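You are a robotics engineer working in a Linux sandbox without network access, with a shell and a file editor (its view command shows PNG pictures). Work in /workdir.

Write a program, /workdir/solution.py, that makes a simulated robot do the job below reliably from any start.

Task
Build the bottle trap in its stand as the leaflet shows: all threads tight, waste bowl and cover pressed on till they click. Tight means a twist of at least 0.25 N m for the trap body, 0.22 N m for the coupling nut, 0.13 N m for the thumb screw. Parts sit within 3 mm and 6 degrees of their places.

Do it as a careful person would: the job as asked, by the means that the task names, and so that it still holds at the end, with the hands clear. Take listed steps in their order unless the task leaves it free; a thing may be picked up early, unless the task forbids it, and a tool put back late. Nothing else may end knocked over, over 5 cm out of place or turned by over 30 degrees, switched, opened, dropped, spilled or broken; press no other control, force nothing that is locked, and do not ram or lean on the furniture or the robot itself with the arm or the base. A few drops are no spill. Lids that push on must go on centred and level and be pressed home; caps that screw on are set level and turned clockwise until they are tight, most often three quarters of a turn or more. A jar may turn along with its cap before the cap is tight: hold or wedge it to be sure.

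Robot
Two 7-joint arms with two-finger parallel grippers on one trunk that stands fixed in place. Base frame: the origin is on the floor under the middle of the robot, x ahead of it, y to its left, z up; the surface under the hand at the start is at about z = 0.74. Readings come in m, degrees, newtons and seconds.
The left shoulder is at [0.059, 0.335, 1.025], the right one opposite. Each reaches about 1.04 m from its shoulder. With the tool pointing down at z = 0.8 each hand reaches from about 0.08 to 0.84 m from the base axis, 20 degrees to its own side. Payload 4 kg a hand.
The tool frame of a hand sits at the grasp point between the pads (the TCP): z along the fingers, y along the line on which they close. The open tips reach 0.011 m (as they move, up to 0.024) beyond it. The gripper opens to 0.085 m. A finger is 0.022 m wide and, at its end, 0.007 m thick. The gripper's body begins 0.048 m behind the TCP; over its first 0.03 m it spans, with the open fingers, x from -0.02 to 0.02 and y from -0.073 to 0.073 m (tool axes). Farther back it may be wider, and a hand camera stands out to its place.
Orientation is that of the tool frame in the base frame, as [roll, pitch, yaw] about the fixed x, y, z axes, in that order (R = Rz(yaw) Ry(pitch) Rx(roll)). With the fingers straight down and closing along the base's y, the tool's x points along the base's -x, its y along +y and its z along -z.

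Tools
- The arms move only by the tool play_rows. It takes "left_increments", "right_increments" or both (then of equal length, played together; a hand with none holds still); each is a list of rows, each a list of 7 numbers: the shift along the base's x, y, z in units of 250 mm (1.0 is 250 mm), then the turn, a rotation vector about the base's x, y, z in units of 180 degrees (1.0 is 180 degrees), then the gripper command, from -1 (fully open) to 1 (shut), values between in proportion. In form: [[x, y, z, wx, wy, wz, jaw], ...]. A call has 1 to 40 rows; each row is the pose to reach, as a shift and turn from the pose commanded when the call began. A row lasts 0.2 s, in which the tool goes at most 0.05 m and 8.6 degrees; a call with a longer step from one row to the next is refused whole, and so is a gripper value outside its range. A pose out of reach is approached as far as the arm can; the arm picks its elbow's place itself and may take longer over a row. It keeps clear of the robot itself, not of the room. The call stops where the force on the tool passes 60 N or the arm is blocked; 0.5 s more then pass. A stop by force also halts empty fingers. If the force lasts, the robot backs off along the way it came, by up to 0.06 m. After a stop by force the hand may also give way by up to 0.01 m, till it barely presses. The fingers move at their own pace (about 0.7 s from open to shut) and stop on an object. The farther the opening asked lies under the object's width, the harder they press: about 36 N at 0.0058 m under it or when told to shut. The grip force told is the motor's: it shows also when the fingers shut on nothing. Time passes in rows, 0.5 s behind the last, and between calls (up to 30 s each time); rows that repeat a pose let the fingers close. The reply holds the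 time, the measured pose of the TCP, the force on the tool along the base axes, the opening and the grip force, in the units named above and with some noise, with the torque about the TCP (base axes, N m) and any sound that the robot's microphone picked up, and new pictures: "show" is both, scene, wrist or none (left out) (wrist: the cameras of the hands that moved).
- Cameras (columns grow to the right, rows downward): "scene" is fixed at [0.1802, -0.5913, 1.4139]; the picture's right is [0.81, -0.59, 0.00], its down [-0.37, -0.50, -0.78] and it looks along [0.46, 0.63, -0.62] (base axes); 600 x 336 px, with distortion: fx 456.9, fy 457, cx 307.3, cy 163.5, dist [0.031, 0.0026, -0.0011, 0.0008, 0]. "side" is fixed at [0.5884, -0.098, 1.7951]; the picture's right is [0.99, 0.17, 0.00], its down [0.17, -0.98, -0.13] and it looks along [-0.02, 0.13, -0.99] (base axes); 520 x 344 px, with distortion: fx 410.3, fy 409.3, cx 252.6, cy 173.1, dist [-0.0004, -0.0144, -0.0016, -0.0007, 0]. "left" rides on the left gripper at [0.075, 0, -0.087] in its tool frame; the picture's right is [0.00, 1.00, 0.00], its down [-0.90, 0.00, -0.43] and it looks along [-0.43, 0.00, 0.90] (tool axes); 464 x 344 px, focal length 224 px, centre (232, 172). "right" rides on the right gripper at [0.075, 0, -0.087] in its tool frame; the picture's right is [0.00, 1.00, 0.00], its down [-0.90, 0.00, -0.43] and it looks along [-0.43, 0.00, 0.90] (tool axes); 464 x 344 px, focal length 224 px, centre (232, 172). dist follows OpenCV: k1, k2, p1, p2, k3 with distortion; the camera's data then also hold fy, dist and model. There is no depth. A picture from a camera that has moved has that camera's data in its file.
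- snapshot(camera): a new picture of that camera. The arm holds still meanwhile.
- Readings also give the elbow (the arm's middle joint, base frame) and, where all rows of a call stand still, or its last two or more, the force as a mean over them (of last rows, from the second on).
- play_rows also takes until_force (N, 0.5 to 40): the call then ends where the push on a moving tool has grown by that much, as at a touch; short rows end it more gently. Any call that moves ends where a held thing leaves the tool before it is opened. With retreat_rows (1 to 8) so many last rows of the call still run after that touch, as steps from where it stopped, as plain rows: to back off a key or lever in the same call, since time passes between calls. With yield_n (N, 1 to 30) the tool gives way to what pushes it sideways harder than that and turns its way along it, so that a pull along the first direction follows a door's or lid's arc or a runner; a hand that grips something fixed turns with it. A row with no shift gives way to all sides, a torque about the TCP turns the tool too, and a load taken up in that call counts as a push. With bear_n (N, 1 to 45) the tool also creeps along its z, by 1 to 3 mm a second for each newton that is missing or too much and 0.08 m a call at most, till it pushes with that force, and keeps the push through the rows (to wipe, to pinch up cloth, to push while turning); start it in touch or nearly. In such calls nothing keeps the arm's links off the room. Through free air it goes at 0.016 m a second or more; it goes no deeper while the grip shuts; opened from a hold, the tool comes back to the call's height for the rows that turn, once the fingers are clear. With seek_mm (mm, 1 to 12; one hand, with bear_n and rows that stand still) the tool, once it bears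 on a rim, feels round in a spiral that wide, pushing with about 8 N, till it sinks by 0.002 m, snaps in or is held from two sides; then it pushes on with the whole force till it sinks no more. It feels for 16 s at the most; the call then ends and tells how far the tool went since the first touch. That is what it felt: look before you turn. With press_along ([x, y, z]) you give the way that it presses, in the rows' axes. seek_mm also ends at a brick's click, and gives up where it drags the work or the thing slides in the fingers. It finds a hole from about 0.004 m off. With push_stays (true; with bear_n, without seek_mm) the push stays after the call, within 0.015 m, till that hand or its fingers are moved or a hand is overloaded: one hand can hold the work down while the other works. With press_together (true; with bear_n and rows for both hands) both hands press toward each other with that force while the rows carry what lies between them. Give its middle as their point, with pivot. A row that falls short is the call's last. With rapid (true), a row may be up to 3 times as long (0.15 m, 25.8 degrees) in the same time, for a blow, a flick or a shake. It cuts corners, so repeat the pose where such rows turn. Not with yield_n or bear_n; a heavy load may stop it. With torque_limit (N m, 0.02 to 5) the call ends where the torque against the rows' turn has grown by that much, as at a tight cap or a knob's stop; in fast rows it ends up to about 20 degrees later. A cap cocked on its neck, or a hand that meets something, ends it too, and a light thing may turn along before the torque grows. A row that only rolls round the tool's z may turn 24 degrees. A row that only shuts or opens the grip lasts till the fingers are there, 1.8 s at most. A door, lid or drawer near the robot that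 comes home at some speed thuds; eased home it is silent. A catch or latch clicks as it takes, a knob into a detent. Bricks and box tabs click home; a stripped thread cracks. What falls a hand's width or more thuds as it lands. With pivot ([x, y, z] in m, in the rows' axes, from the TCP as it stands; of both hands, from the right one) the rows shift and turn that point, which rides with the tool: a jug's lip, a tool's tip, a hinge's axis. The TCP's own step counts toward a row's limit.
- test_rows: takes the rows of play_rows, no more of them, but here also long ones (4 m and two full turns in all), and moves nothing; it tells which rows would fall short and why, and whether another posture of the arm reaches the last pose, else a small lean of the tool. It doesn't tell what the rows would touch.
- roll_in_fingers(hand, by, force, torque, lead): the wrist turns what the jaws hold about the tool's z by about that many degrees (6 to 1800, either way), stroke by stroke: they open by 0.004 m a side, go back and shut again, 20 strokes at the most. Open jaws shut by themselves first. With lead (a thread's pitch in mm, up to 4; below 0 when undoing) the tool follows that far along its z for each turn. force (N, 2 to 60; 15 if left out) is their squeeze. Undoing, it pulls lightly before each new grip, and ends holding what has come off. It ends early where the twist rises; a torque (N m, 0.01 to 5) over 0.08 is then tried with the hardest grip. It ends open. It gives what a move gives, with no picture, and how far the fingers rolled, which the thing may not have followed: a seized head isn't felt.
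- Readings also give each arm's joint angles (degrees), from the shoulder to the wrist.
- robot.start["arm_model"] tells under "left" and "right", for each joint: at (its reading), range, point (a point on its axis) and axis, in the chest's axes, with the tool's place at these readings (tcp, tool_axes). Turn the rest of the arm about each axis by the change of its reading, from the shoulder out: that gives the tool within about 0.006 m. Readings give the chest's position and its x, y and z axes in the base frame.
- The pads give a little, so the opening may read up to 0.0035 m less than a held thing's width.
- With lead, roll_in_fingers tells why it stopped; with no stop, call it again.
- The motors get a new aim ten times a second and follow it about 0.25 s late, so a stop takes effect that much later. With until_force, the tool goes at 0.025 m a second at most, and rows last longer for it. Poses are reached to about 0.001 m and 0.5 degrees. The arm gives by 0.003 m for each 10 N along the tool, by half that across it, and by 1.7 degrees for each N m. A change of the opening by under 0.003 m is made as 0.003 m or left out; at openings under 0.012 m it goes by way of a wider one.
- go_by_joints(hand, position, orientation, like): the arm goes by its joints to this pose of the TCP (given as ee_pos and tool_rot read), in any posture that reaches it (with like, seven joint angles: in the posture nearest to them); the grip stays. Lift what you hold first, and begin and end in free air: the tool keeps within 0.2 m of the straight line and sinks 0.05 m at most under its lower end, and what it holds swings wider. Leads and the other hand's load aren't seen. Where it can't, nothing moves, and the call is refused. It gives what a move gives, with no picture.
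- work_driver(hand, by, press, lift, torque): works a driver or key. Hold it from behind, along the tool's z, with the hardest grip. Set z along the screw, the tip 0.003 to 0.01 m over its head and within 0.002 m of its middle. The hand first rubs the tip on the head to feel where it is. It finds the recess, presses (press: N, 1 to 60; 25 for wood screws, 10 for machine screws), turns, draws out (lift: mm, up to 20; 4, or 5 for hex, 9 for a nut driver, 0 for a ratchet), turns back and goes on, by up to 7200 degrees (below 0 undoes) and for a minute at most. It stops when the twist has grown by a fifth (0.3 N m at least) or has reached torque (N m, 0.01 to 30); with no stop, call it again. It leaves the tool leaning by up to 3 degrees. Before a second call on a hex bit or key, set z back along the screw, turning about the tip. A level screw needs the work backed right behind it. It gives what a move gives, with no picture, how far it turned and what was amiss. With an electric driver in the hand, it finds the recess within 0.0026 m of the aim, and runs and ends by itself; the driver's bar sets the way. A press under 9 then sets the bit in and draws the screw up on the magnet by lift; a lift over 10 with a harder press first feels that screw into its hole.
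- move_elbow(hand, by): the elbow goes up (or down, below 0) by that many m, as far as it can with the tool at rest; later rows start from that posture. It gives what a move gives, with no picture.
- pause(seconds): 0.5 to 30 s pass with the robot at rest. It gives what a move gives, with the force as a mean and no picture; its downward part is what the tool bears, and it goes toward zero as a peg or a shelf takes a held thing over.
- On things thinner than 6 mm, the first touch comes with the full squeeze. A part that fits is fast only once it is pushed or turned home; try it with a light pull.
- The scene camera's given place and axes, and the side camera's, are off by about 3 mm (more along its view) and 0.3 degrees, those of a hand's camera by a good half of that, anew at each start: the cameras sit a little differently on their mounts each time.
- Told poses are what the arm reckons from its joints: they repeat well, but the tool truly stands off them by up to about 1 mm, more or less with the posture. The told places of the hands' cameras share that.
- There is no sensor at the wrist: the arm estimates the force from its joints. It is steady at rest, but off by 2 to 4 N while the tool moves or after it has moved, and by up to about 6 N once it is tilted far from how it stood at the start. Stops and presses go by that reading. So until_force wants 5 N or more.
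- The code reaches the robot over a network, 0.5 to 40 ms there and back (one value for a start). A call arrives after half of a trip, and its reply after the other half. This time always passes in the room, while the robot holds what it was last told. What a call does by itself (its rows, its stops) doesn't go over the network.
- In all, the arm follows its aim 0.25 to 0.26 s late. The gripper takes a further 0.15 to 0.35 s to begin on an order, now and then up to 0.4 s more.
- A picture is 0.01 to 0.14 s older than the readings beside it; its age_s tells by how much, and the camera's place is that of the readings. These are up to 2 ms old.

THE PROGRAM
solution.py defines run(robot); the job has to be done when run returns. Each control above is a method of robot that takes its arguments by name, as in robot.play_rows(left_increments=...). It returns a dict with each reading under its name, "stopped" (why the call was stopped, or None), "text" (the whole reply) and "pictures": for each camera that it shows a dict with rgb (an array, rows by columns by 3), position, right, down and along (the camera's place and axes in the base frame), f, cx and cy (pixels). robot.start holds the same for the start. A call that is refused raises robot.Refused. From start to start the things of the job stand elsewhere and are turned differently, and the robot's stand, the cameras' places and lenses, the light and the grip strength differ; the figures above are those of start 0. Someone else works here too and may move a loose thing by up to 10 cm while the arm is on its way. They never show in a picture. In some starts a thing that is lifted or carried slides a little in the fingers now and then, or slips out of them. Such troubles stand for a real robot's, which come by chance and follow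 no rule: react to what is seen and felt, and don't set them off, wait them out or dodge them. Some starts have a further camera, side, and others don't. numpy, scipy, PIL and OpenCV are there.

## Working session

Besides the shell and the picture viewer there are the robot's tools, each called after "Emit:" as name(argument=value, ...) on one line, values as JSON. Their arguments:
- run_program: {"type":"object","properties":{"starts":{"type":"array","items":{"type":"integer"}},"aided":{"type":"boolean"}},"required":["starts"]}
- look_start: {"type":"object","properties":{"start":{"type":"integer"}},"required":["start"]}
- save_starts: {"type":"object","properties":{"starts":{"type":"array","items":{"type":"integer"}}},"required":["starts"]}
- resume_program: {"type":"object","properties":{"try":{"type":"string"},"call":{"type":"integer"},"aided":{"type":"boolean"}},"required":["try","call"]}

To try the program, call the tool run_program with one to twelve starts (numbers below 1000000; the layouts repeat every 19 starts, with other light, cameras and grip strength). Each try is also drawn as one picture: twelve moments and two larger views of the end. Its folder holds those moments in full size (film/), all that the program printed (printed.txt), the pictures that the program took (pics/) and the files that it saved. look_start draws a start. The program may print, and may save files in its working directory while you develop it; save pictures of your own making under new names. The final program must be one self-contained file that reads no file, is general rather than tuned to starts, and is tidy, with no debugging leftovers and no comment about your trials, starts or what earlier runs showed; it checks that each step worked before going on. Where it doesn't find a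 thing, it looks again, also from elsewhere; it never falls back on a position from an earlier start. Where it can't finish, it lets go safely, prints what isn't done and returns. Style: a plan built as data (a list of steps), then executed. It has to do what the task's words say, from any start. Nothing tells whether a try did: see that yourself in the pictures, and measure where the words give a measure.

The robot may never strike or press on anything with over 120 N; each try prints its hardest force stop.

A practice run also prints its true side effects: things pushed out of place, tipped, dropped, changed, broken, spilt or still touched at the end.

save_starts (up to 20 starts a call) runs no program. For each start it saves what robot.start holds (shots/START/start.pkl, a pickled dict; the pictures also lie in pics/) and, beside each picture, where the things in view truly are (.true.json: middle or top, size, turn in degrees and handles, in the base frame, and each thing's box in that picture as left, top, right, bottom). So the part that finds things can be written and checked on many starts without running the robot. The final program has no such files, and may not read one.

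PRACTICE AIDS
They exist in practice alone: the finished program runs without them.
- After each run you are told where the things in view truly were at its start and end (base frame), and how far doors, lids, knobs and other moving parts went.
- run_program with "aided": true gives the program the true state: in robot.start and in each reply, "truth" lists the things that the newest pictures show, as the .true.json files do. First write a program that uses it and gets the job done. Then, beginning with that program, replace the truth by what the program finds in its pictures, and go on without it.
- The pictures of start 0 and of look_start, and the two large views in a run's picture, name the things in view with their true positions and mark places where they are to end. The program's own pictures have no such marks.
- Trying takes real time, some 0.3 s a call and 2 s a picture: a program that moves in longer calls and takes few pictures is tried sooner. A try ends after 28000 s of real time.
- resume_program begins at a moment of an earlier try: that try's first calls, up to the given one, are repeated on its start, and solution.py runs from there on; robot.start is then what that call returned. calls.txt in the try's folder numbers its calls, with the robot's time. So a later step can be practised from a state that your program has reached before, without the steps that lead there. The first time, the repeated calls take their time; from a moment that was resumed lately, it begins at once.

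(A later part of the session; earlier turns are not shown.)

```bash
cd /workdir; ls; wc -l src/*.py; cat src/a_geom.py src/b_parts.py src/c_hand.py
```

```text
cs.py
cut.sh
dev.py
devlib.py
df1.py
df2.py
dimfit.py
e1.py
e10.py
e2.py
e3.py
e4.py
e5.py
e6.py
e7.py
e8.py
e9.py
edit.py
geo.py
gv.py
lg.sh
lib.py
log.py
mk.sh
mk2.sh
mk3.sh
mont.py
pics
runs
s1.py
shots
show.py
solution.py
src
src_bak1
start0
t1.py
t2.py
t3.py
t4.py
t5.py
t6.py
t7.py
tab.py
v
vis0.py
x1.py
x2.py
x3.py
  209 src/a_geom.py
   88 src/b_parts.py
   50 src/c_hand.py
  224 src/d_vision.py
  230 src/e_scene.py
  188 src/f_arm.py
  378 src/g_job.py
  280 src/h_build.py
   68 src/i_plan.py
 1715 total
import itertools
from dataclasses import dataclass, replace
from functools import cached_property, lru_cache, partial

import cv2
import numpy as np
from scipy import ndimage, optimize
from scipy.spatial.transform import Rotation

MM = 0.001
EX, EY, EZ = np.eye(3)


# ---------------------------------------------------------------- frames

def turn(axis, degrees):
    return Rotation.from_rotvec(np.asarray(axis, float) * degrees, degrees=True).as_matrix()


def frame(rot=np.eye(3), pos=(0, 0, 0)):
    pose = np.eye(4)
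    pose[:3, :3], pose[:3, 3] = rot, pos
    return pose


def shift(x=0.0, y=0.0, z=0.0):
    return frame(pos=(x, y, z))


def inverse(pose):
    return frame(pose[:3, :3].T, -pose[:3, :3].T @ pose[:3, 3])


def apply(pose, points):
    return np.asarray(points) @ pose[:3, :3].T + pose[:3, 3]


def rotation_vector(rot):
    return Rotation.from_matrix(rot).as_rotvec(degrees=True)


def unit(vector):
    return vector / np.maximum(np.linalg.norm(vector, axis=-1, keepdims=True), 1e-12)


def angle_between(a, b):
    return float(np.degrees(np.arccos(np.clip(unit(a) @ unit(b), -1, 1))))


def heading(vector):
    return float(np.degrees(np.arctan2(vector[1], vector[0])))


def wrap(degrees, period=360.0):
    return (degrees + period / 2) % period - period / 2


def turned_about(pose, point, rot):
    return frame(rot, point - rot @ point) @ pose


def blend(start, end, share):
    rot = Rotation.from_rotvec(rotation_vector(end[:3, :3] @ start[:3, :3].T) * share, degrees=True).as_matrix()
    return frame(rot @ start[:3, :3], start[:3, 3] + share * (end[:3, 3] - start[:3, 3]))


def gap(a, b):
    """Distance and angle between two poses."""
    return np.linalg.norm(a[:3, 3] - b[:3, 3]), np.linalg.norm(rotation_vector(a[:3, :3] @ b[:3, :3].T))


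# ---------------------------------------------------------------- shapes

class Solid:
    """A turned solid, or a regular prism, from its counter-clockwise (radius, height) outline in mm."""

    CELL = 0.25 * MM

    def __init__(self, outline, sides=0, pose=np.eye(4)):
        self.outline = np.array(outline, float) * MM
        self.sides, self.pose, self.to_local = sides, pose, np.linalg.inv(pose)
        cells = np.round(self.outline / self.CELL).astype(np.int32) + 8
        cells[cells[:, 0] == 8, 0] = 0
        section = np.zeros(cells.max(0)[::-1] + 8, np.uint8)
        cv2.fillPoly(section, [cells], 1)
        self.section = cv2.erode(section, np.ones((4, 4), np.uint8)).astype(bool)

    def contains(self, points):
        x, y, z = np.moveaxis(apply(self.to_local, points), -1, 0)
        radius = np.hypot(x, y)
        if self.sides:
            step = 2 * np.pi / self.sides
            radius = radius * np.cos((np.arctan2(y, x) + step / 2) % step - step / 2)
        rows, cols = self.section.shape
        return self.section[np.clip((z / self.CELL + 8.5).astype(int), 0, rows - 1),
                            np.minimum((radius / self.CELL + 8.5).astype(int), cols - 1)]

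    def ring(self, radius, height, angles):
        if self.sides:
            step = 2 * np.pi / self.sides
            facing = np.round(angles / step) * step
            radius = radius / np.cos(angles - facing)
        else:
            facing = angles
        flat = np.zeros_like(angles)
        return (np.stack([radius * np.cos(angles), radius * np.sin(angles), flat + height], -1),
                np.stack([-np.sin(facing), np.cos(facing), flat], -1))

    def edges(self, eye, spacing):
        """Points and tangents of the creases and of the outline as seen from the eye."""
        ex, ey, ez = apply(self.to_local, eye)
        found = []
        for (r0, z0), (r1, z1) in zip(self.outline, np.roll(self.outline, -1, 0)):
            if r0 > 0:
                count = max(8, int(2 * np.pi * r0 / spacing))
                found.append(self.ring(r0, z0, (np.arange(count) + 0.5) * 2 * np.pi / count))
            if z1 - z0 < 2.4 * MM or min(r0, r1) <= 0:
                continue
            if self.sides:
                angles = (np.arange(self.sides) + 0.5) * 2 * np.pi / self.sides
            else:
                cosine = (r0 + (r1 - r0) / (z1 - z0) * (ez - z0)) / max(np.hypot(ex, ey), 1e-9)
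                if abs(cosine) >= 1:
                    continue
                angles = np.arctan2(ey, ex) + np.arccos(cosine) * np.array([-1, 1])
            count = max(1, int((z1 - z0) / spacing))
            share = (np.arange(count)[:, None] + 0.5) / count
            for low, high in zip(self.ring(r0, z0, angles)[0], self.ring(r1, z1, angles)[0]):
                found.append((low + share * (high - low), np.tile(unit(high - low), (count, 1))))
        points, tangents = (np.concatenate(column) for column in zip(*found))
        return apply(self.pose, points), tangents @ self.pose[:3, :3].T

    def surface(self, spacing):
        points = []
        for start, end in zip(self.outline, np.roll(self.outline, -1, 0)):
            count = max(1, int(round(np.linalg.norm(end - start) / spacing)))
            for radius, height in start + (end - start) * np.arange(count)[:, None] / count:
                around = max(1, int(np.ceil(2 * np.pi * radius / spacing)))
                points.append(self.ring(radius, height, np.arange(around) * 2 * np.pi / around)[0])
        return apply(self.pose, np.concatenate(points))


class Box:
    """A box between two corners given in mm."""

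    def __init__(self, low, high):
        self.low, self.high = np.array(low, float) * MM, np.array(high, float) * MM

    def contains(self, points):
        return np.all((points > self.low + 0.3 * MM) & (points < self.high - 0.3 * MM), -1)

    def edges(self, eye, spacing):
        points, tangents = [], []
        for axis in range(3):
            count = max(1, int((self.high - self.low)[axis] / spacing))
            for corner in itertools.product(*[(self.low[i], self.high[i]) if i != axis else (0,) for i in range(3)]):
                along = self.low[axis] + (self.high - self.low)[axis] * (np.arange(count) + 0.5) / count
                points.append(np.array(corner) + along[:, None] * np.eye(3)[axis])
                tangents.append(np.tile(np.eye(3)[axis], (count, 1)))
        return np.concatenate(points), np.concatenate(tangents)

    def surface(self, spacing):
        ticks = [np.linspace(a, b, int(np.ceil((b - a) / spacing)) + 1) for a, b in zip(self.low, self.high)]
        points = np.stack(np.meshgrid(*ticks), -1).reshape(-1, 3)
        return points[~self.contains(points)]


class Shape:
    """A union of solids."""

    def __init__(self, *solids):
        self.solids = solids
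        self.cloud = np.concatenate([solid.surface(4 * MM) for solid in solids])
        self.middle = (self.cloud.min(0) + self.cloud.max(0)) / 2
        self.reach = np.linalg.norm(self.cloud - self.middle, axis=1).max()
        self.samples = self.cloud[np.linspace(0, len(self.cloud) - 1, 97).astype(int)]

    def contains(self, points):
        return np.any([solid.contains(points) for solid in self.solids], 0)

    def hides(self, points, eye, step=1.0 * MM):
        """Which points lie behind this shape as seen from the eye, all in the shape's frame."""
        hidden = np.zeros(len(points), bool)
        rays = unit(eye - points)
        nearest = np.sum((self.middle - points) * rays, 1)
        chord = self.reach ** 2 - np.sum((self.middle - points) ** 2, 1) + nearest ** 2
        close = (chord > 0) & (nearest + np.sqrt(np.abs(chord)) > 0)
        if close.any():
            first = np.maximum(nearest - np.sqrt(np.abs(chord)), 0.6 * MM)[close]
            length = (nearest + np.sqrt(np.abs(chord)))[close] - first
            travel = first[:, None] + np.arange(0, max(length.max(), step), step)
            samples = points[close, None] + travel[..., None] * rays[close, None]
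            hidden[close] = self.contains(samples.astype(np.float32)).any(1)
        return hidden

    def visible_edges(self, eye, spacing):
        points, tangents = (np.concatenate(column) for column in zip(*[s.edges(eye, spacing) for s in self.solids]))
        seen = ~self.hides(points, eye)
        return points[seen], tangents[seen]

    def settled(self, down):
        """The pose in which the shape comes to rest at height 0 when it is set down this way round."""
        arms, basis = self.cloud - self.cloud.mean(0), np.eye(3)[np.abs(down) < 0.5]
        if not down[2]:
            lean = optimize.minimize(lambda lean: (arms @ unit(down + lean @ basis)).max(), [0, 0], method="Nelder-Mead",
                                     options={"initial_simplex": [[0.05, 0.05], [-0.05, 0.05], [0, -0.05]]}).x
            down = unit(down + lean @ basis)
        rot = turn(unit(np.cross(down, -EZ)) if down[2] < 1 else EX, angle_between(down, -EZ))
        return frame(rot, -EZ * (self.cloud @ rot[2]).min())
# ---------------------------------------------------------------- the kit (lengths in mm)

def tube(inner, outer, height, foot=0.0):
    return [(inner, foot), (outer, foot), (outer, foot + height), (inner, foot + height)]


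def turned(*outline):
    return Shape(Solid(outline))


def rails(x, y):
    return [Box((x - 34, y + side * 12 - 3.3, 0), (x + 34, y + side * 12 + 3.3, 7)) for side in (-1, 1)]


@dataclass(frozen=True, eq=False)
class Item:
    """A piece of the kit. Its frame has the origin under its foot and z along its axis."""

    name: str
    colour: str
    shape: Shape
    width: float = 0.0       # across the place where it is gripped
    grip: float = 0.0        # of the finger tips above its foot
    seat: float = 0.0        # of its foot above the board, once it is home
    proud: float = 0.0       # how far above the seat it rests before it is screwed or pressed home
    period: float = 0.0      # degrees after which it looks the same again; 0 if it is round
    wall: float = 0.0        # from its axis to between the fingers, for a rubber ring, which is taken by its wall

    @property
    def height(self):
        return self.shape.cloud[:, 2].max()

    @property
    def is_ring(self):
        return self.height < 10 * MM

    @cached_property
    def rests(self):
        """The ways it can lie on a level surface: upright, on a side, upside down; a ring also on its rails."""
        if self.is_ring:
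            return [shift(z=RAIL_HEIGHT), np.eye(4)]
        side = self.shape.settled(EY)
        sides = [side] if abs(side[2, 2]) < 0.99 else []
        if self.period == 360:
            sides += [side @ frame(turn(EZ, -roll)) for roll in (102, 204)]
        return [np.eye(4), *sides, self.shape.settled(EZ)]


TABLE_HEIGHT, BOARD_THICKNESS, RAIL_HEIGHT = 0.74, 16 * MM, 7 * MM
BOARD_HALF_SIZE = np.array([145, 360]) * MM
SCREW_PEG = shift(5 * MM, -220 * MM)
FIXTURES = Shape(*rails(95, 130), *rails(-85, 220), *rails(-85, 305), *rails(5, -130), *rails(95, -130),
                 Solid(tube(0, 12, 22), pose=shift(5 * MM, 220 * MM)), Solid(tube(3.4, 9, 15), pose=SCREW_PEG))
BOARD = Item("parts board", "board", Shape(Box((-145, -360, -16), (145, 360, 0)), *FIXTURES.solids), period=360)
STAND = Item("stand", "wood", Shape(Box((-70, -80, 0), (70, 80, 20)),
                                    Solid(tube(25.8, 36, 14, 20), 6, frame(turn(EZ, 90)))), period=180)

CUP = Item("trap cup", "white", Shape(
    Solid([(0, 15.4), (29.6, 15.4), (29.6, 40.6), (26.1, 40.6), (26.1, 58), (23.3, 58), (23.3, 19), (0, 19)]),
    Solid(tube(0, 25.2, 15.4), 6, frame(turn(EZ, 90)))), width=52, grip=44, seat=20, period=60)
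SIEVE = Item("hair sieve", "teal", turned((0, 0), (22.5, 0), (22.5, 49), (19.4, 49), (19.4, 2), (0, 2)),
             width=44.8, grip=40.5, seat=39)
SEAL = Item("cup seal", "black", turned(*tube(26.6, 30, 5)), width=5.8, grip=1.5, seat=60.4, wall=27.1)
BODY = Item("trap body", "white", Shape(
    Solid([(27, 0), (29.7, 0), (29.7, 62.5), (27.4, 64.5), (20.9, 64.5), (20.9, 76), (16.6, 76), (16.6, 60), (27, 60)]),
    Solid(tube(13, 16, 42.5, 27), pose=frame(turn(EY, 90), (0, 0, 43 * MM)))),
    width=42, grip=66, seat=65, proud=6, period=360)
PIPE = Item("dip pipe", "grey", turned((13.3, 0), (15.8, 0), (15.8, 71.6), (19.3, 71.6), (19.3, 74.6), (15.8, 74.6),
                                       (15.8, 127), (13.3, 127)), width=32, grip=98, seat=69.4)
WASHER = Item("pipe washer", "red", turned(*tube(16.5, 20.5, 7)), width=8.2, grip=3.5, seat=144, wall=16.4)
SLIP_RING = Item("slip ring", "blue", turned(*tube(16.6, 20.5, 5)), width=40.8, seat=151)
NUT = Item("coupling nut", "white", turned((22.2, 0), (25.3, 0), (25.3, 29), (17.2, 29), (17.2, 26.2), (22.2, 26.2)),
           width=50.8, grip=13, seat=131, proud=6)
BOWL = Item("waste bowl", "white", turned(
    (16.3, 0), (20, 0), (20, 19.2), (25.7, 19.2), (25.7, 36.7), (29.9, 36.7), (29.9, 40.5), (24.2, 40.5), (24.2, 48),
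    (22.1, 48), (22.1, 22), (6.5, 22), (6.5, 29.5), (3.3, 29.5), (3.3, 18), (16.3, 18)),
    width=48.4, grip=41.5, seat=178, proud=1.2)
GASKET = Item("waste gasket", "orange", turned(*tube(24.9, 30, 5)), width=7.7, grip=2, seat=218.4, wall=26.2)
FIBRE_WASHER = Item("fibre washer", "yellow", turned(*tube(24.7, 30, 4)), width=59.6, seat=223.2)
STRAINER = Item("waste strainer", "steel", turned(
    (3.7, 0), (21.3, 0), (21.3, 16.1), (29.7, 16.1), (29.7, 18.5), (19.1, 18.5), (19.1, 2.2), (3.7, 2.2)),
    width=59.2, grip=12, seat=211.2)
SCREW = Item("thumb screw", "brass", turned((0, 0), (2.7, 0), (2.7, 13.2), (8.8, 13.2), (8.8, 43), (0, 43)),
             width=17.6, grip=30, seat=202, proud=6)
COVER = Item("waste cover", "steel", turned(
    (9.3, 0), (13.8, 0), (13.8, 11.2), (29, 11.2), (29, 15.7), (25.9, 18.8), (0, 18.8), (0, 11.2), (9.3, 11.2)),
    width=57.6, grip=9, seat=233.6, proud=1.6)
PARTS = (CUP, SIEVE, SEAL, BODY, PIPE, WASHER, SLIP_RING, NUT, BOWL, GASKET, FIBRE_WASHER, STRAINER, SCREW, COVER)
# ---------------------------------------------------------------- the hand (tool frame)

FULL_OPENING, PAD_HALF_WIDTH = 0.085, 11 * MM
DOWN = np.diag([-1.0, 1.0, -1.0])


def tip_reach(opening):
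    """How far the finger tips reach beyond the tool's origin at this opening."""
    sine = 0.643 - (FULL_OPENING - opening) / 2 / 0.05715
    return 0.011 + 0.05715 * (np.sqrt(1 - sine ** 2) - 0.766)


def tool_rotation(yaw, pitch=0.0):
    """Fingers down, camera opposite to the yaw heading; the pitch swings the fingers toward that heading."""
    return turn(EZ, yaw) @ turn(EY, -pitch) @ DOWN


def hand_boxes(opening):
    """Boxes that enclose the hand and the wrist; the first two are the pads."""
    y, z = opening / 2 / MM, tip_reach(opening) / MM
    fingers = [(11, y, y + 7, z - 37.5, z), (8, y, y + 15, z - 10, z - 4), (8, y, y + 19, z - 17, z - 10),
               (12, y, y + 25, z - 26, z - 17), (18, y, y + 33, z - 45, z - 26),
               (20, max(y - 8, 0), min(y + 45, 76), z - 62, z - 42), (20, 0, 76, -92, z - 60)]
    boxes = [Box((-x, min(s * y0, s * y1), z0), (x, max(s * y0, s * y1), z1))
             for x, y0, y1, z0, z1 in fingers for s in (-1, 1)]
    return boxes + [Box((-20, -42, -100), (20, 42, -48)), Box((-55, -20, -121), (-30, 20, -81)),
                    Box((62, -25, -115), (98, 25, -81)), Box((38, -20, -125), (75, 20, -100)),
                    Box((35, -45, -177), (85, 45, -128)), Box((-42, -42, -360), (42, 42, -97))]


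@lru_cache
def hand_cloud(opening):
    """Points on the hand, closer together on the fingers."""
    return np.concatenate([box.surface((5 if i < 10 else 12) * MM) for i, box in enumerate(hand_boxes(opening))])


def grasp_pose(item, spin, pitch, grip, deepest=np.inf):
    """The tool's pose in the item's frame, with the pads' lowest corner at the grip height and near the item's axis."""
    cosine, sine = np.cos(np.radians(pitch)), np.sin(np.radians(abs(pitch)))
    reach = tip_reach(item.width * MM)
    past_axis = min(max(PAD_HALF_WIDTH * (2 * cosine - max(0, 1 - abs(pitch) / 30)), 10 * MM), deepest)
    along = (past_axis - reach * sine - PAD_HALF_WIDTH * cosine) * np.sign(pitch)
    tool = frame(tool_rotation(0, pitch), (along, 0, grip + reach * cosine + PAD_HALF_WIDTH * sine))
    return frame(turn(EZ, spin)) @ tool


def pinch_pose(item, spin, pitch, side):
    """The tool's pose in a ring's frame, with the middle of the finger tips on its wall at the grip height."""
    tips = frame(tool_rotation(0, pitch), np.array([0, side * item.wall, item.grip]) * MM)
    return frame(turn(EZ, spin)) @ tips @ shift(z=-tip_reach(item.width * MM))
```

```bash
cd /workdir; cat src/d_vision.py src/e_scene.py
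```

```text
# ---------------------------------------------------------------- pictures

BOARD_RGB = np.array([72.0, 88.0, 76.0])
# log(red/green), log(blue/green), their spread, and the range of log brightness, with the board at BOARD_RGB
COLOURS = {"board": (-0.18, -0.13, 0.07, 3.3, 4.62), "table": (-0.20, -0.17, 0.07, 4.8, 5.5),
           "wood": (0.30, -0.38, 0.12, 3.6, 5.4), "white": (0.04, 0.01, 0.08, 4.3, 5.9),
           "grey": (0.02, 0.04, 0.08, 3.4, 5.1), "steel": (0.03, 0.03, 0.08, 3.6, 5.9),
           "black": (0.0, -0.06, 0.16, 2.0, 3.95), "teal": (-0.80, 0.0, 0.30, 2.6, 5.0),
           "blue": (-0.25, 0.45, 0.20, 3.6, 5.4), "red": (0.85, -0.05, 0.25, 3.2, 5.2),
           "orange": (0.70, -0.75, 0.22, 3.4, 5.2), "yellow": (0.20, -0.95, 0.25, 3.6, 5.4),
           "brass": (0.30, -0.90, 0.28, 3.0, 5.4)}
KINDRED = ({"white", "grey", "steel", "black"}, {"yellow", "brass"})
DIRECTIONS = 8


class View:
    """A hand camera's picture with the camera's pose; the hand in it is masked out."""

    def __init__(self, picture, tool, opening, mount, tint=None):
        axes = Rotation.from_matrix(np.transpose([picture[key] for key in ("right", "down", "along")])).as_matrix()
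        self.told, self.tool, self.opening = frame(axes, picture["position"]), tool, opening
        self.focal, self.centre = picture["f"], np.array([picture["cx"], picture["cy"]]) - 0.5
        self.raw = cv2.GaussianBlur(np.asarray(picture["rgb"], np.float32), (0, 0), 0.6)
        self.size = np.array(self.raw.shape[1::-1])
        self.set_mount(mount)
        self.tint = self.board_colour() if tint is None else tint
        self.image, self.shares = np.float32(self.raw * BOARD_RGB / self.tint), {}

    def set_mount(self, mount):
        self.camera = self.told @ mount
        self.eye = self.camera[:3, 3]
        hand = np.zeros(self.raw.shape[:2], np.uint8)
        for box in hand_boxes(self.opening)[:15]:
            corners = self.project(apply(self.tool, list(itertools.product(*zip(box.low, box.high)))))
            cv2.fillConvexPoly(hand, cv2.convexHull(np.round(corners).astype(np.int32)), 1)
        self.free = cv2.dilate(hand, np.ones((5, 5), np.uint8)) == 0
        self.free[:3], self.free[-3:], self.free[:, :3], self.free[:, -3:] = False, False, False, False

    def board_colour(self):
        """The darker green in the picture."""
        red, green, blue = np.moveaxis(self.raw, -1, 0)
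        greenish = self.free & (green > 1.04 * red) & (green > 1.06 * blue) & (green > 30)
        pixels = self.raw[greenish] if greenish.any() else BOARD_RGB[None]
        return np.median(pixels[pixels[:, 1] <= np.median(pixels[:, 1])], 0)

    def project(self, points):
        local = (points - self.eye) @ self.camera[:3, :3]
        return local[..., :2] / np.maximum(local[..., 2:], 0.005) * self.focal + self.centre

    def pixels(self, uv):
        cols, rows = np.moveaxis(np.clip(uv + 0.5, 0, self.size - 1).astype(int), -1, 0)
        return rows, cols

    def sees(self, points):
        return self.free[self.pixels(self.project(points))]

    @cached_property
    def likeness(self):
        """For each colour, how much each pixel looks like it."""
        red, green, blue = np.moveaxis(np.log(self.image + 8), -1, 0)
        level, likeness = (red + green + blue) / 3, {}
        for name, (warm, cool, spread, darkest, brightest) in COLOURS.items():
            misfit = (((red - green - warm) ** 2 + (blue - green - cool) ** 2) / spread ** 2
                      + (level - np.clip(level, darkest, brightest)) ** 2 / 0.12 ** 2)
            likeness[name] = 1 / (1 + misfit / 2) ** 2
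        return likeness

    def share(self, colour):
        """For each pixel, how surely it has this colour rather than an unrelated one."""
        if colour not in self.shares:
            kin = next((group for group in KINDRED if colour in group), set()) - {colour}
            best = np.max([likeness for name, likeness in self.likeness.items() if name not in kin], 0)
            self.shares[colour] = (self.likeness[colour] / (best + 0.01)) ** 2
        return self.shares[colour]

    @cached_property
    def edge_maps(self):
        """For each direction across an edge, how clear an edge there is at each pixel."""
        smooth = np.log(cv2.GaussianBlur(self.image, (0, 0), 0.5) + 25)
        across, down = (cv2.Sobel(smooth, -1, dx, 1 - dx) / 8 for dx in (1, 0))
        total = np.linalg.norm(np.hypot(across, down), axis=2) + 1e-6
        maps = []
        for angle in np.arange(DIRECTIONS) * np.pi / DIRECTIONS:
            slope = np.linalg.norm(across * np.cos(angle) + down * np.sin(angle), axis=2)
            maps.append(slope ** 2 / (slope ** 2 + 0.055 ** 2) * (slope / total) ** 4)
        return np.array(maps, np.float32)

    def hidden(self, points, others):
        hidden = np.zeros(len(points), bool)
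        for shape, pose in others:
            back = inverse(pose)
            hidden |= shape.hides(apply(back, points), apply(back, self.eye))
        return hidden

    def outline(self, shape, pose, others=(), pixels=2.5):
        """The shape's edge points and tangents (in its frame) that the camera can see."""
        eye = apply(inverse(pose), self.eye)
        spacing = pixels * np.linalg.norm(eye - shape.middle) / self.focal
        points, tangents = shape.visible_edges(eye, spacing)
        seen = ~self.hidden(apply(pose, points), others)
        return points[seen], tangents[seen]

    def across(self, points, tangents):
        """Pixels of edge points and the unit normals of the edges in the picture."""
        uv = self.project(points)
        along = unit(self.project(points + 1e-4 * tangents) - uv)
        return uv, along[:, ::-1] * [-1, 1]

    def measure(self, pose, outline, radius):
        """Finds the picture's edges near an outline: world points, pixel gradients, offsets and weights."""
        points = apply(pose, outline[0])
        uv, normal = self.across(points, outline[1] @ pose[:3, :3].T)
        steps = np.arange(-radius - 1, radius + 1.01, 0.25)
        profile = 0
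        for side in (-1, 0, 1):
            at = np.float32(uv[:, None] + steps[:, None] * normal[:, None] + side * (normal[:, ::-1] * [1, -1])[:, None])
            profile = profile + cv2.remap(self.image, at[..., 0], at[..., 1], cv2.INTER_CUBIC) / 3
        slope, steps = np.linalg.norm(profile[:, 4:] - profile[:, :-4], axis=2), steps[3:-3]
        before, here, after = slope[:, :-2], slope[:, 1:-1], slope[:, 2:]
        merit = (here >= after) * (here > before) * np.minimum(here, 30) * np.exp(-(steps / radius) ** 2)
        best = np.arange(len(uv)), merit.argmax(1)
        offset = steps[best[1]] + 0.125 * (before - after)[best] / np.minimum((before - 2 * here + after)[best], -1e-6)
        weight = np.clip((here[best] - 4) / 15, 0, 1) * (merit[best] > 0) / (1 + (offset / (0.4 * radius)) ** 2) ** 2
        gradient = np.stack([np.sum((self.project(points + 1e-5 * axis) - uv) * normal, 1) / 1e-5
                             for axis in np.eye(3)], 1)
        return points, gradient, np.where(weight > 0, offset, 0), weight * self.free[self.pixels(uv)]

    def edge_layers(self, normal):
        return np.round(np.arctan2(normal[:, 1], normal[:, 0]) * DIRECTIONS / np.pi).astype(int) % DIRECTIONS

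    def clearest(self, shape, pose, others, moves):
        """The pose, after that one of the moves which puts the shape's edges on the clearest ones in the picture."""
        points, tangents = self.outline(shape, pose, others)
        points = apply(pose, points)
        layers = self.edge_layers(self.across(points, tangents @ pose[:3, :3].T)[1])
        at = self.pixels(self.project(points + moves[:, None]))
        return shift(*moves[np.sum(self.edge_maps[(layers, *at)] * self.free[at], 1).argmax()]) @ pose

    def agreement(self, item, pose, others=(), moves=np.zeros((1, 3))):
        """How well edges and colours bear out the item at the pose, after each move, and how much of it shows."""
        points, tangents = self.outline(item.shape, pose, pixels=4)
        points, body = apply(pose, points), apply(pose, item.shape.samples)
        uv, normal = self.across(points, tangents @ pose[:3, :3].T)
        facing = self.edge_layers(normal)
        distance = np.linalg.norm(apply(pose, item.shape.middle) - self.eye)
        sideways = np.c_[normal, 0 * facing] @ self.camera[:3, :3].T * 3.5 * distance / self.focal
        beside = np.concatenate([points + sideways, points - sideways])
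        behind = beside + unit(beside - self.eye) * 2 * item.shape.reach
        beside = beside[~self.hidden(behind, [(item.shape, pose)])]
        means, shown = [], 1.0
        for samples, layer in ((points, None), (body, self.share(item.colour)), (beside, self.share(item.colour))):
            rows, cols = self.pixels(self.project(samples + moves[:, None]))
            seen = self.free[rows, cols] & ~self.hidden(samples, others)
            values = self.edge_maps[facing, rows, cols] if layer is None else layer[rows, cols]
            means.append(np.sum(values * seen, 1) / (seen.sum(1) + 1))
            shown = np.minimum(shown, seen.sum(1) / (len(samples) + 1))
        return np.sqrt(np.maximum(means[0] * (means[1] - means[2]), 0)), shown


# ---------------------------------------------------------------- fitting shapes to pictures

def twist_rows(points, gradient, centre, axes):
    """How a shift and a turn about the centre, in these axes, move edge points across their edges."""
    return np.hstack([gradient @ axes, np.cross(points - centre, gradient) @ axes])


def twisted(pose, twist, centre, axes=np.eye(3)):
    rot = Rotation.from_rotvec(axes @ twist[3:]).as_matrix()
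    return shift(*(axes @ twist[:3])) @ turned_about(pose, centre, rot)


def variances(slack):
    """Variances from a slack: three shifts in mm and three turns in degrees."""
    return (np.array(slack) * np.repeat([MM, np.pi / 180], 3)) ** 2


def fit(shape, pose, views, slack, others=(), radius=4.0, axes=np.eye(3), centre=None):
    """Moves a shape, within its slack, until its edges lie on those in the pictures."""
    centre = apply(pose, shape.middle) if centre is None else centre
    prior, twist, found = 1 / variances(slack), np.zeros(6), pose
    for step in range(9):
        if step in (0, 4):
            outlines = [view.outline(shape, found, others) for view in views]
        matrix, vector = np.diag(prior), -prior * twist
        for view, outline in zip(views, outlines):
            if len(outline[0]):
                points, gradient, offset, weight = view.measure(found, outline, max(1.5, radius * 0.72 ** step))
                rows = twist_rows(points, gradient, centre + axes @ twist[:3], axes)
                depth = np.r_[0.008 * (centre - view.eye) @ axes, 0, 0, 0]
                doubt = np.diag(variances((0.2, 0.2, 0.2, 0.4, 0.4, 0.1))) + np.outer(depth, depth)
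                weighted = np.linalg.solve(np.eye(6) + (rows.T * weight) @ rows @ doubt, rows.T * weight)
                matrix, vector = matrix + weighted @ rows, vector + weighted @ offset
        twist = twist + np.linalg.solve(matrix, vector)
        found = twisted(pose, twist, centre, axes)
    return found


def calibrate(views, landmarks, others=()):
    """Finds how a camera sits on its mount, and where the landmarks are, from views at several headings."""
    mount, poses = np.eye(4), [pose for _, pose in landmarks]
    prior = 1 / np.concatenate([variances((2, 2, 2, 0.2, 0.2, 0.2))] + [variances((20, 20, 0.2, 0.03, 0.03, 3))] * len(poses))
    state = np.zeros(len(prior))
    for step in range(10):
        if step in (0, 5):
            outlines = [[view.outline(shape, pose, others, pixels=4) for (shape, _), pose in zip(landmarks, poses)]
                        for view in views]
        matrix, vector = np.diag(prior), -prior * state
        for view, sights in zip(views, outlines):
            square, column = np.zeros_like(matrix), np.zeros_like(vector)
            for i, (pose, outline) in enumerate(zip(poses, sights)):
                points, gradient, offset, weight = view.measure(pose, outline, max(1.5, 6 * 0.75 ** step))
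                rows = np.zeros((len(points), len(prior)))
                rows[:, :6] = -twist_rows(points, gradient, view.eye, view.camera[:3, :3])
                rows[:, 6 * i + 6:6 * i + 12] = twist_rows(points, gradient, pose[:3, 3], np.eye(3))
                square, column = square + (rows.T * weight) @ rows, column + rows.T @ (weight * offset)
            own = square[:, :6] @ np.linalg.inv(square[:6, :6] + np.diag(1 / variances((0.3, 0.3, 0.3, 0.04, 0.04, 0.04))))
            matrix, vector = matrix + square - own @ square[:6], vector + column - own @ column[:6]
        change = np.linalg.solve(matrix, vector)
        state += change
        mount = mount @ twisted(np.eye(4), change[:6], np.zeros(3))
        poses = [twisted(pose, change[6 * i + 6:6 * i + 12], pose[:3, 3]) for i, pose in enumerate(poses)]
        for view in views:
            view.set_mount(mount)
    return mount, poses
# ---------------------------------------------------------------- finding things

CELL = 2 * MM
CONVINCING, UPSIDE_DOWN_DOUBT, LEANING_DOUBT = 0.36, 0.13, 0.03
LEVEL, ASKEW = (6, 6, 0.5, 0.3, 0.3, 12), (6, 6, 5, 10, 10, 12)


def evidence(views, colour, points):
    """From -0.5 to 0.5, how well the views agree that there is something of this colour at each point."""
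    total, count = 0.0, 0.5
    for view in views:
        at = view.pixels(view.project(points))
        total, count = total + (view.share(colour)[at] - 0.5) * view.free[at], count + view.free[at]
    return np.float32(total / count)


def footprint(points, cell):
    """A filter that answers to the ground covered by the points, with other colours round it."""
    half = int(np.linalg.norm(points[:, :2], axis=1).max() / cell) + 7
    covered = np.zeros((2 * half + 1,) * 2, np.uint8)
    covered[tuple(np.round(points[:, :2] / cell).astype(int).T + half)] = 1
    covered = cv2.morphologyEx(covered, cv2.MORPH_CLOSE, np.ones((3, 3), np.uint8))
    distance = ndimage.distance_transform_edt(~ndimage.binary_fill_holes(covered))
    border = (distance > 2) & (distance < 7)
    return np.float32(covered / covered.sum() - 0.6 * border / border.sum())


def likely_poses(item, rest, views, ground, count, step=12):
    """The poses on the ground, a grid of points, at which the item's colour fills its footprint best."""
    rest = shift(*-apply(rest, item.shape.middle)[:2]) @ rest
    cloud = apply(rest, item.shape.cloud)
    found = evidence(views, item.colour, ground + EZ * np.median(cloud[:, 2]))
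    yaws = np.arange(0, (item.period if abs(rest[2, 2]) > 0.99 else 360) or 1, step)
    cell = ground[1, 0, 0] - ground[0, 0, 0]
    answers = np.array([cv2.filter2D(found, -1, footprint(cloud @ turn(EZ, yaw).T, cell)) for yaw in yaws])
    best, poses = answers.max(0), []
    for _ in range(count):
        at = np.unravel_index(best.argmax(), best.shape)
        if best[at] < 0.4 * answers.max():
            break
        poses.append(frame(turn(EZ, yaws[answers[:, at[0], at[1]].argmax()]), ground[at]) @ rest)
        best[np.linalg.norm(ground - ground[at], axis=2) < 30 * MM] = -1
    return poses


def best_views(views, item, pose, others=(), count=4):
    """The views that show most of the item, and largest."""
    points = apply(pose, item.shape.samples[::4])
    shown = [np.mean(view.sees(points) & ~view.hidden(points, others)) for view in views]
    worth = [share ** 2 / np.linalg.norm(view.eye - pose[:3, 3]) for view, share in zip(views, shown)]
    return [views[i] for i in np.argsort(worth)[::-1][:count] if shown[i] > 0.2]


def agreement(item, pose, views, others=(), moves=np.zeros((1, 3))):
    """From 0 to 1, how well the views bear out the item at the pose, after each of the moves."""
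    total, weight = np.zeros(len(moves)), 0.05
    for view in views:
        score, shown = view.agreement(item, pose, others, moves)
        total, weight = total + score * shown, weight + shown
    return total / weight


def track(item, pose, views, others=(), reach=8 * MM, slack=LEVEL):
    """Looks for the item on the level near a pose; returns how convincing the find is, and its pose."""
    views = best_views(views, item, pose, others)
    steps = np.arange(-reach, reach + MM, CELL)
    moves = np.array([(x, y, 0) for x in steps for y in steps])
    pose = shift(*moves[agreement(item, pose, views, others, moves).argmax()]) @ pose
    pose = fit(item.shape, pose, views, slack, others)
    return agreement(item, pose, views, others)[0], pose


def ground_grid(centre, half_size, cell=CELL):
    x, y = (np.arange(middle - half, middle + half, cell) for middle, half in zip(centre[:2], half_size))
    return np.stack(np.broadcast_arrays(x[:, None], y, centre[2]), -1)


def find_slab(item, views, ground):
    """Finds the board or the stand, whichever way round it lies; returns how convincing the find is, and its pose."""
    pose = likely_poses(item, np.eye(4), views, ground, 1, step=3)[0]
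    yaw = wrap(heading(pose[:3, 0]), 180)
    return max((track(item, frame(turn(EZ, yaw + extra), pose[:3, 3]), views, (), 24 * MM, (8, 8, 1, 0.1, 0.1, 3))
                for extra in range(0, int(item.period), 180)), key=lambda find: find[0])


def is_upright(item, pose):
    return (abs(pose[2, 2]) if item.is_ring else pose[2, 2]) > 0.75


def spun(item, pose, views, others):
    """The pose, turned about the item's own axis to where the views bear it out best."""
    views = best_views(views, item, pose, others)
    return max((pose @ frame(turn(EZ, spin)) for spin in np.arange(0, item.period, min(item.period / 12, 10))),
               key=lambda option: agreement(item, option, views, others)[0])


class Scene:
    """Where the board, the stand and the parts are, and which parts are built in."""

    def __init__(self, board, stand):
        self.board, self.stand = board, stand
        self.poses, self.scores, self.built = {}, {}, []
        self.grid = ground_grid(board[:3, 3], (0.45, 0.6))
        self.backdrop = np.zeros(self.grid.shape[:2])

    def floor(self, points):
        """The height of the table, the board or the stand's plate under each point."""
        height = np.full(np.shape(points)[:-1], self.board[2, 3] - BOARD_THICKNESS)
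        for item, pose in ((BOARD, self.board), (STAND, self.stand)):
            slab = item.shape.solids[0]
            over = np.all(np.abs(apply(inverse(pose), points)[..., :2]) < slab.high[:2], -1)
            height = np.where(over, pose[2, 3] + slab.high[2], height)
        return height

    def cells(self, points):
        index = np.round((points[..., :2] - self.grid[0, 0, :2]) / CELL).astype(int)
        return tuple(np.moveaxis(np.clip(index, 0, np.array(self.grid.shape[:2]) - 1), -1, 0))

    def others(self, *without):
        return [(item.shape, pose) for item, pose in self.poses.items() if item not in without]

    def move_tower(self, stand):
        """Moves the stand on the level, with all that is built in it."""
        stand = frame(turn(EZ, heading(stand[:3, 0])), (*stand[:2, 3], self.stand[2, 3]))
        for item in self.built:
            self.poses[item] = stand @ inverse(self.stand) @ self.poses[item]
        self.stand = stand

    def on_tower(self, pose):
        """Whether something at this pose is in the stand or over it."""
        offset = pose[:3, 3] - self.stand[:3, 3]
        return bool(np.linalg.norm(offset[:2]) < 25 * MM and offset[2] > 15 * MM)

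    def top(self):
        """The height of the highest part."""
        return max([apply(pose, shape.cloud)[:, 2].max() for shape, pose in self.others()] + [self.board[2, 3] + 0.04])

    def clashes(self, item, pose):
        """Whether the item at this pose would share its room with another loose part."""
        inner = apply(pose, item.shape.samples)
        for other, place in self.poses.items():
            local = apply(inverse(place), inner)
            inside = np.all((local > other.shape.cloud.min(0)) & (local < other.shape.cloud.max(0)), 1)
            if other is not item and inside.mean() > 0.3:
                return True
        return False

    def leaning(self, item, pose, views):
        """The best find near a pose for a part that has fallen and may lean on something, or lie on it."""
        views, others, options = best_views(views, item, pose), self.others(), []
        moves = np.array(list(itertools.product(range(-12, 13, 3), range(-12, 13, 3), (0, 4, 8)))) * MM
        for tilt, side in [(0, 0), *itertools.product((10, 22, 36, 52), range(0, 360, 40))]:
            tilted = turned_about(pose, apply(pose, item.shape.middle), turn(turn(EZ, side)[:, 0], tilt))
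            points = apply(tilted, item.shape.cloud)
            tilted = shift(z=self.floor(points).min() - points[:, 2].min()) @ tilted
            tried = moves if tilt else np.concatenate([moves + EZ * height * MM for height in range(0, 60, 12)])
            scores = agreement(item, tilted, views, others, tried)
            options.append((scores.max(), shift(*tried[scores.argmax()]) @ tilted))
        best = sorted(options, key=lambda option: -option[0])[:3]
        return max((track(item, pose, views, others, 2 * MM, ASKEW) for _, pose in best), key=lambda find: find[0])

    def search(self, items, views, margin=0.12):
        """Searches the board, and the table within the margin of it, for the items; returns those not found."""
        corners = apply(self.board, [(x, y, 0) for x in (-1, 1) for y in (-1, 1)] * np.r_[BOARD_HALF_SIZE, 0])
        ground = ground_grid(self.board[:3, 3], np.ptp(corners, axis=0) / 2 + margin)
        ground[..., 2] = self.floor(ground)
        for item in items:
            self.poses.pop(item, None)
        finds = []
        for item in items:
            rivals, own = sum(other.colour == item.colour for other in PARTS), []
            for rest in item.rests:
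                slack = LEVEL if abs(rest[2, 2]) > 0.99 else ASKEW
                for pose in likely_poses(item, rest, views, ground, rivals + 2):
                    if not self.clashes(item, pose):
                        own.append((*track(item, pose, views, self.others(), slack=slack), item, slack))
            own.sort(key=lambda find: -find[0])
            if own and own[0][0] < max(0.9 * self.scores.get(item, 0), CONVINCING):
                leaning = [self.leaning(item, find[1], views) for find in own[:3]]
                own += [(score - LEANING_DOUBT, pose, item, ASKEW) for score, pose in leaning]
            finds += [(score - UPSIDE_DOWN_DOUBT * (item not in self.scores and pose[2, 2] < -0.9), pose, *rest)
                      for score, pose, *rest in own]
        for score, pose, item, slack in sorted(finds, key=lambda find: -find[0]):
            least = max(CONVINCING, 0.7 * self.scores.get(item, 0))
            if score > least and item not in self.poses and not self.clashes(item, pose):
                if item.period:
                    score, pose = track(item, spun(item, pose, views, self.others()), views, self.others(), slack=slack)
                self.poses[item] = pose
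                self.scores.setdefault(item, score)
        return [item for item in items if item not in self.poses]

    def map_backdrop(self, views):
        """Takes whatever hides the table behind the board for a slope like that of the propped leaflet."""
        table = self.grid - EZ * BOARD_THICKNESS
        bare = np.zeros(table.shape[:2], np.float32)
        for view in views:
            at = view.pixels(view.project(table))
            bare = np.maximum(bare, (view.share("table") + view.share("board"))[at] * view.free[at])
        for shape, pose in self.others():
            bare[self.cells(apply(pose, shape.cloud))] = 1
        hidden = cv2.morphologyEx(np.uint8(bare < 0.5), cv2.MORPH_OPEN, np.ones((12, 12), np.uint8))
        behind = apply(inverse(self.board), table)[..., 0] * np.sign(self.board[0, 0]) - BOARD_HALF_SIZE[0]
        self.backdrop = hidden * (behind > 0) * (table[..., 2] + np.minimum(0.01 + 1.6 * behind, 0.26))


class Relief:
    """The heights of all that stands on the table, widened by a few margins."""

    MARGINS = (12 * MM, 8 * MM, 4 * MM)

    def __init__(self, scene, without=()):
        self.cells = scene.cells
        heights = np.float32(np.maximum(scene.floor(scene.grid), scene.backdrop))
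        for shape, pose in [(FIXTURES, scene.board), (STAND.shape, scene.stand)] + scene.others(*without):
            points = apply(pose, shape.cloud)
            np.maximum.at(heights, self.cells(points), points[:, 2])
        discs = [cv2.getStructuringElement(cv2.MORPH_ELLIPSE, (2 * round(m / CELL) + 1,) * 2) for m in self.MARGINS]
        self.heights = [cv2.dilate(heights, disc) for disc in discs]

    def room(self, points):
        """The widest margin with which the points can be lowered to where they are, or 0."""
        at, height = self.cells(points), points[:, 2]
        for margin, heights in zip(self.MARGINS, self.heights):
            if np.all(height - np.minimum(height - height.min(), margin) / 2 > heights[at] + 0.1 * MM):
                return margin
        return 0.0

    def lack(self, points):
        """How far the points have to rise to be well clear."""
        return np.max(self.heights[0][self.cells(points)] - points[:, 2]) + self.MARGINS[0]
```

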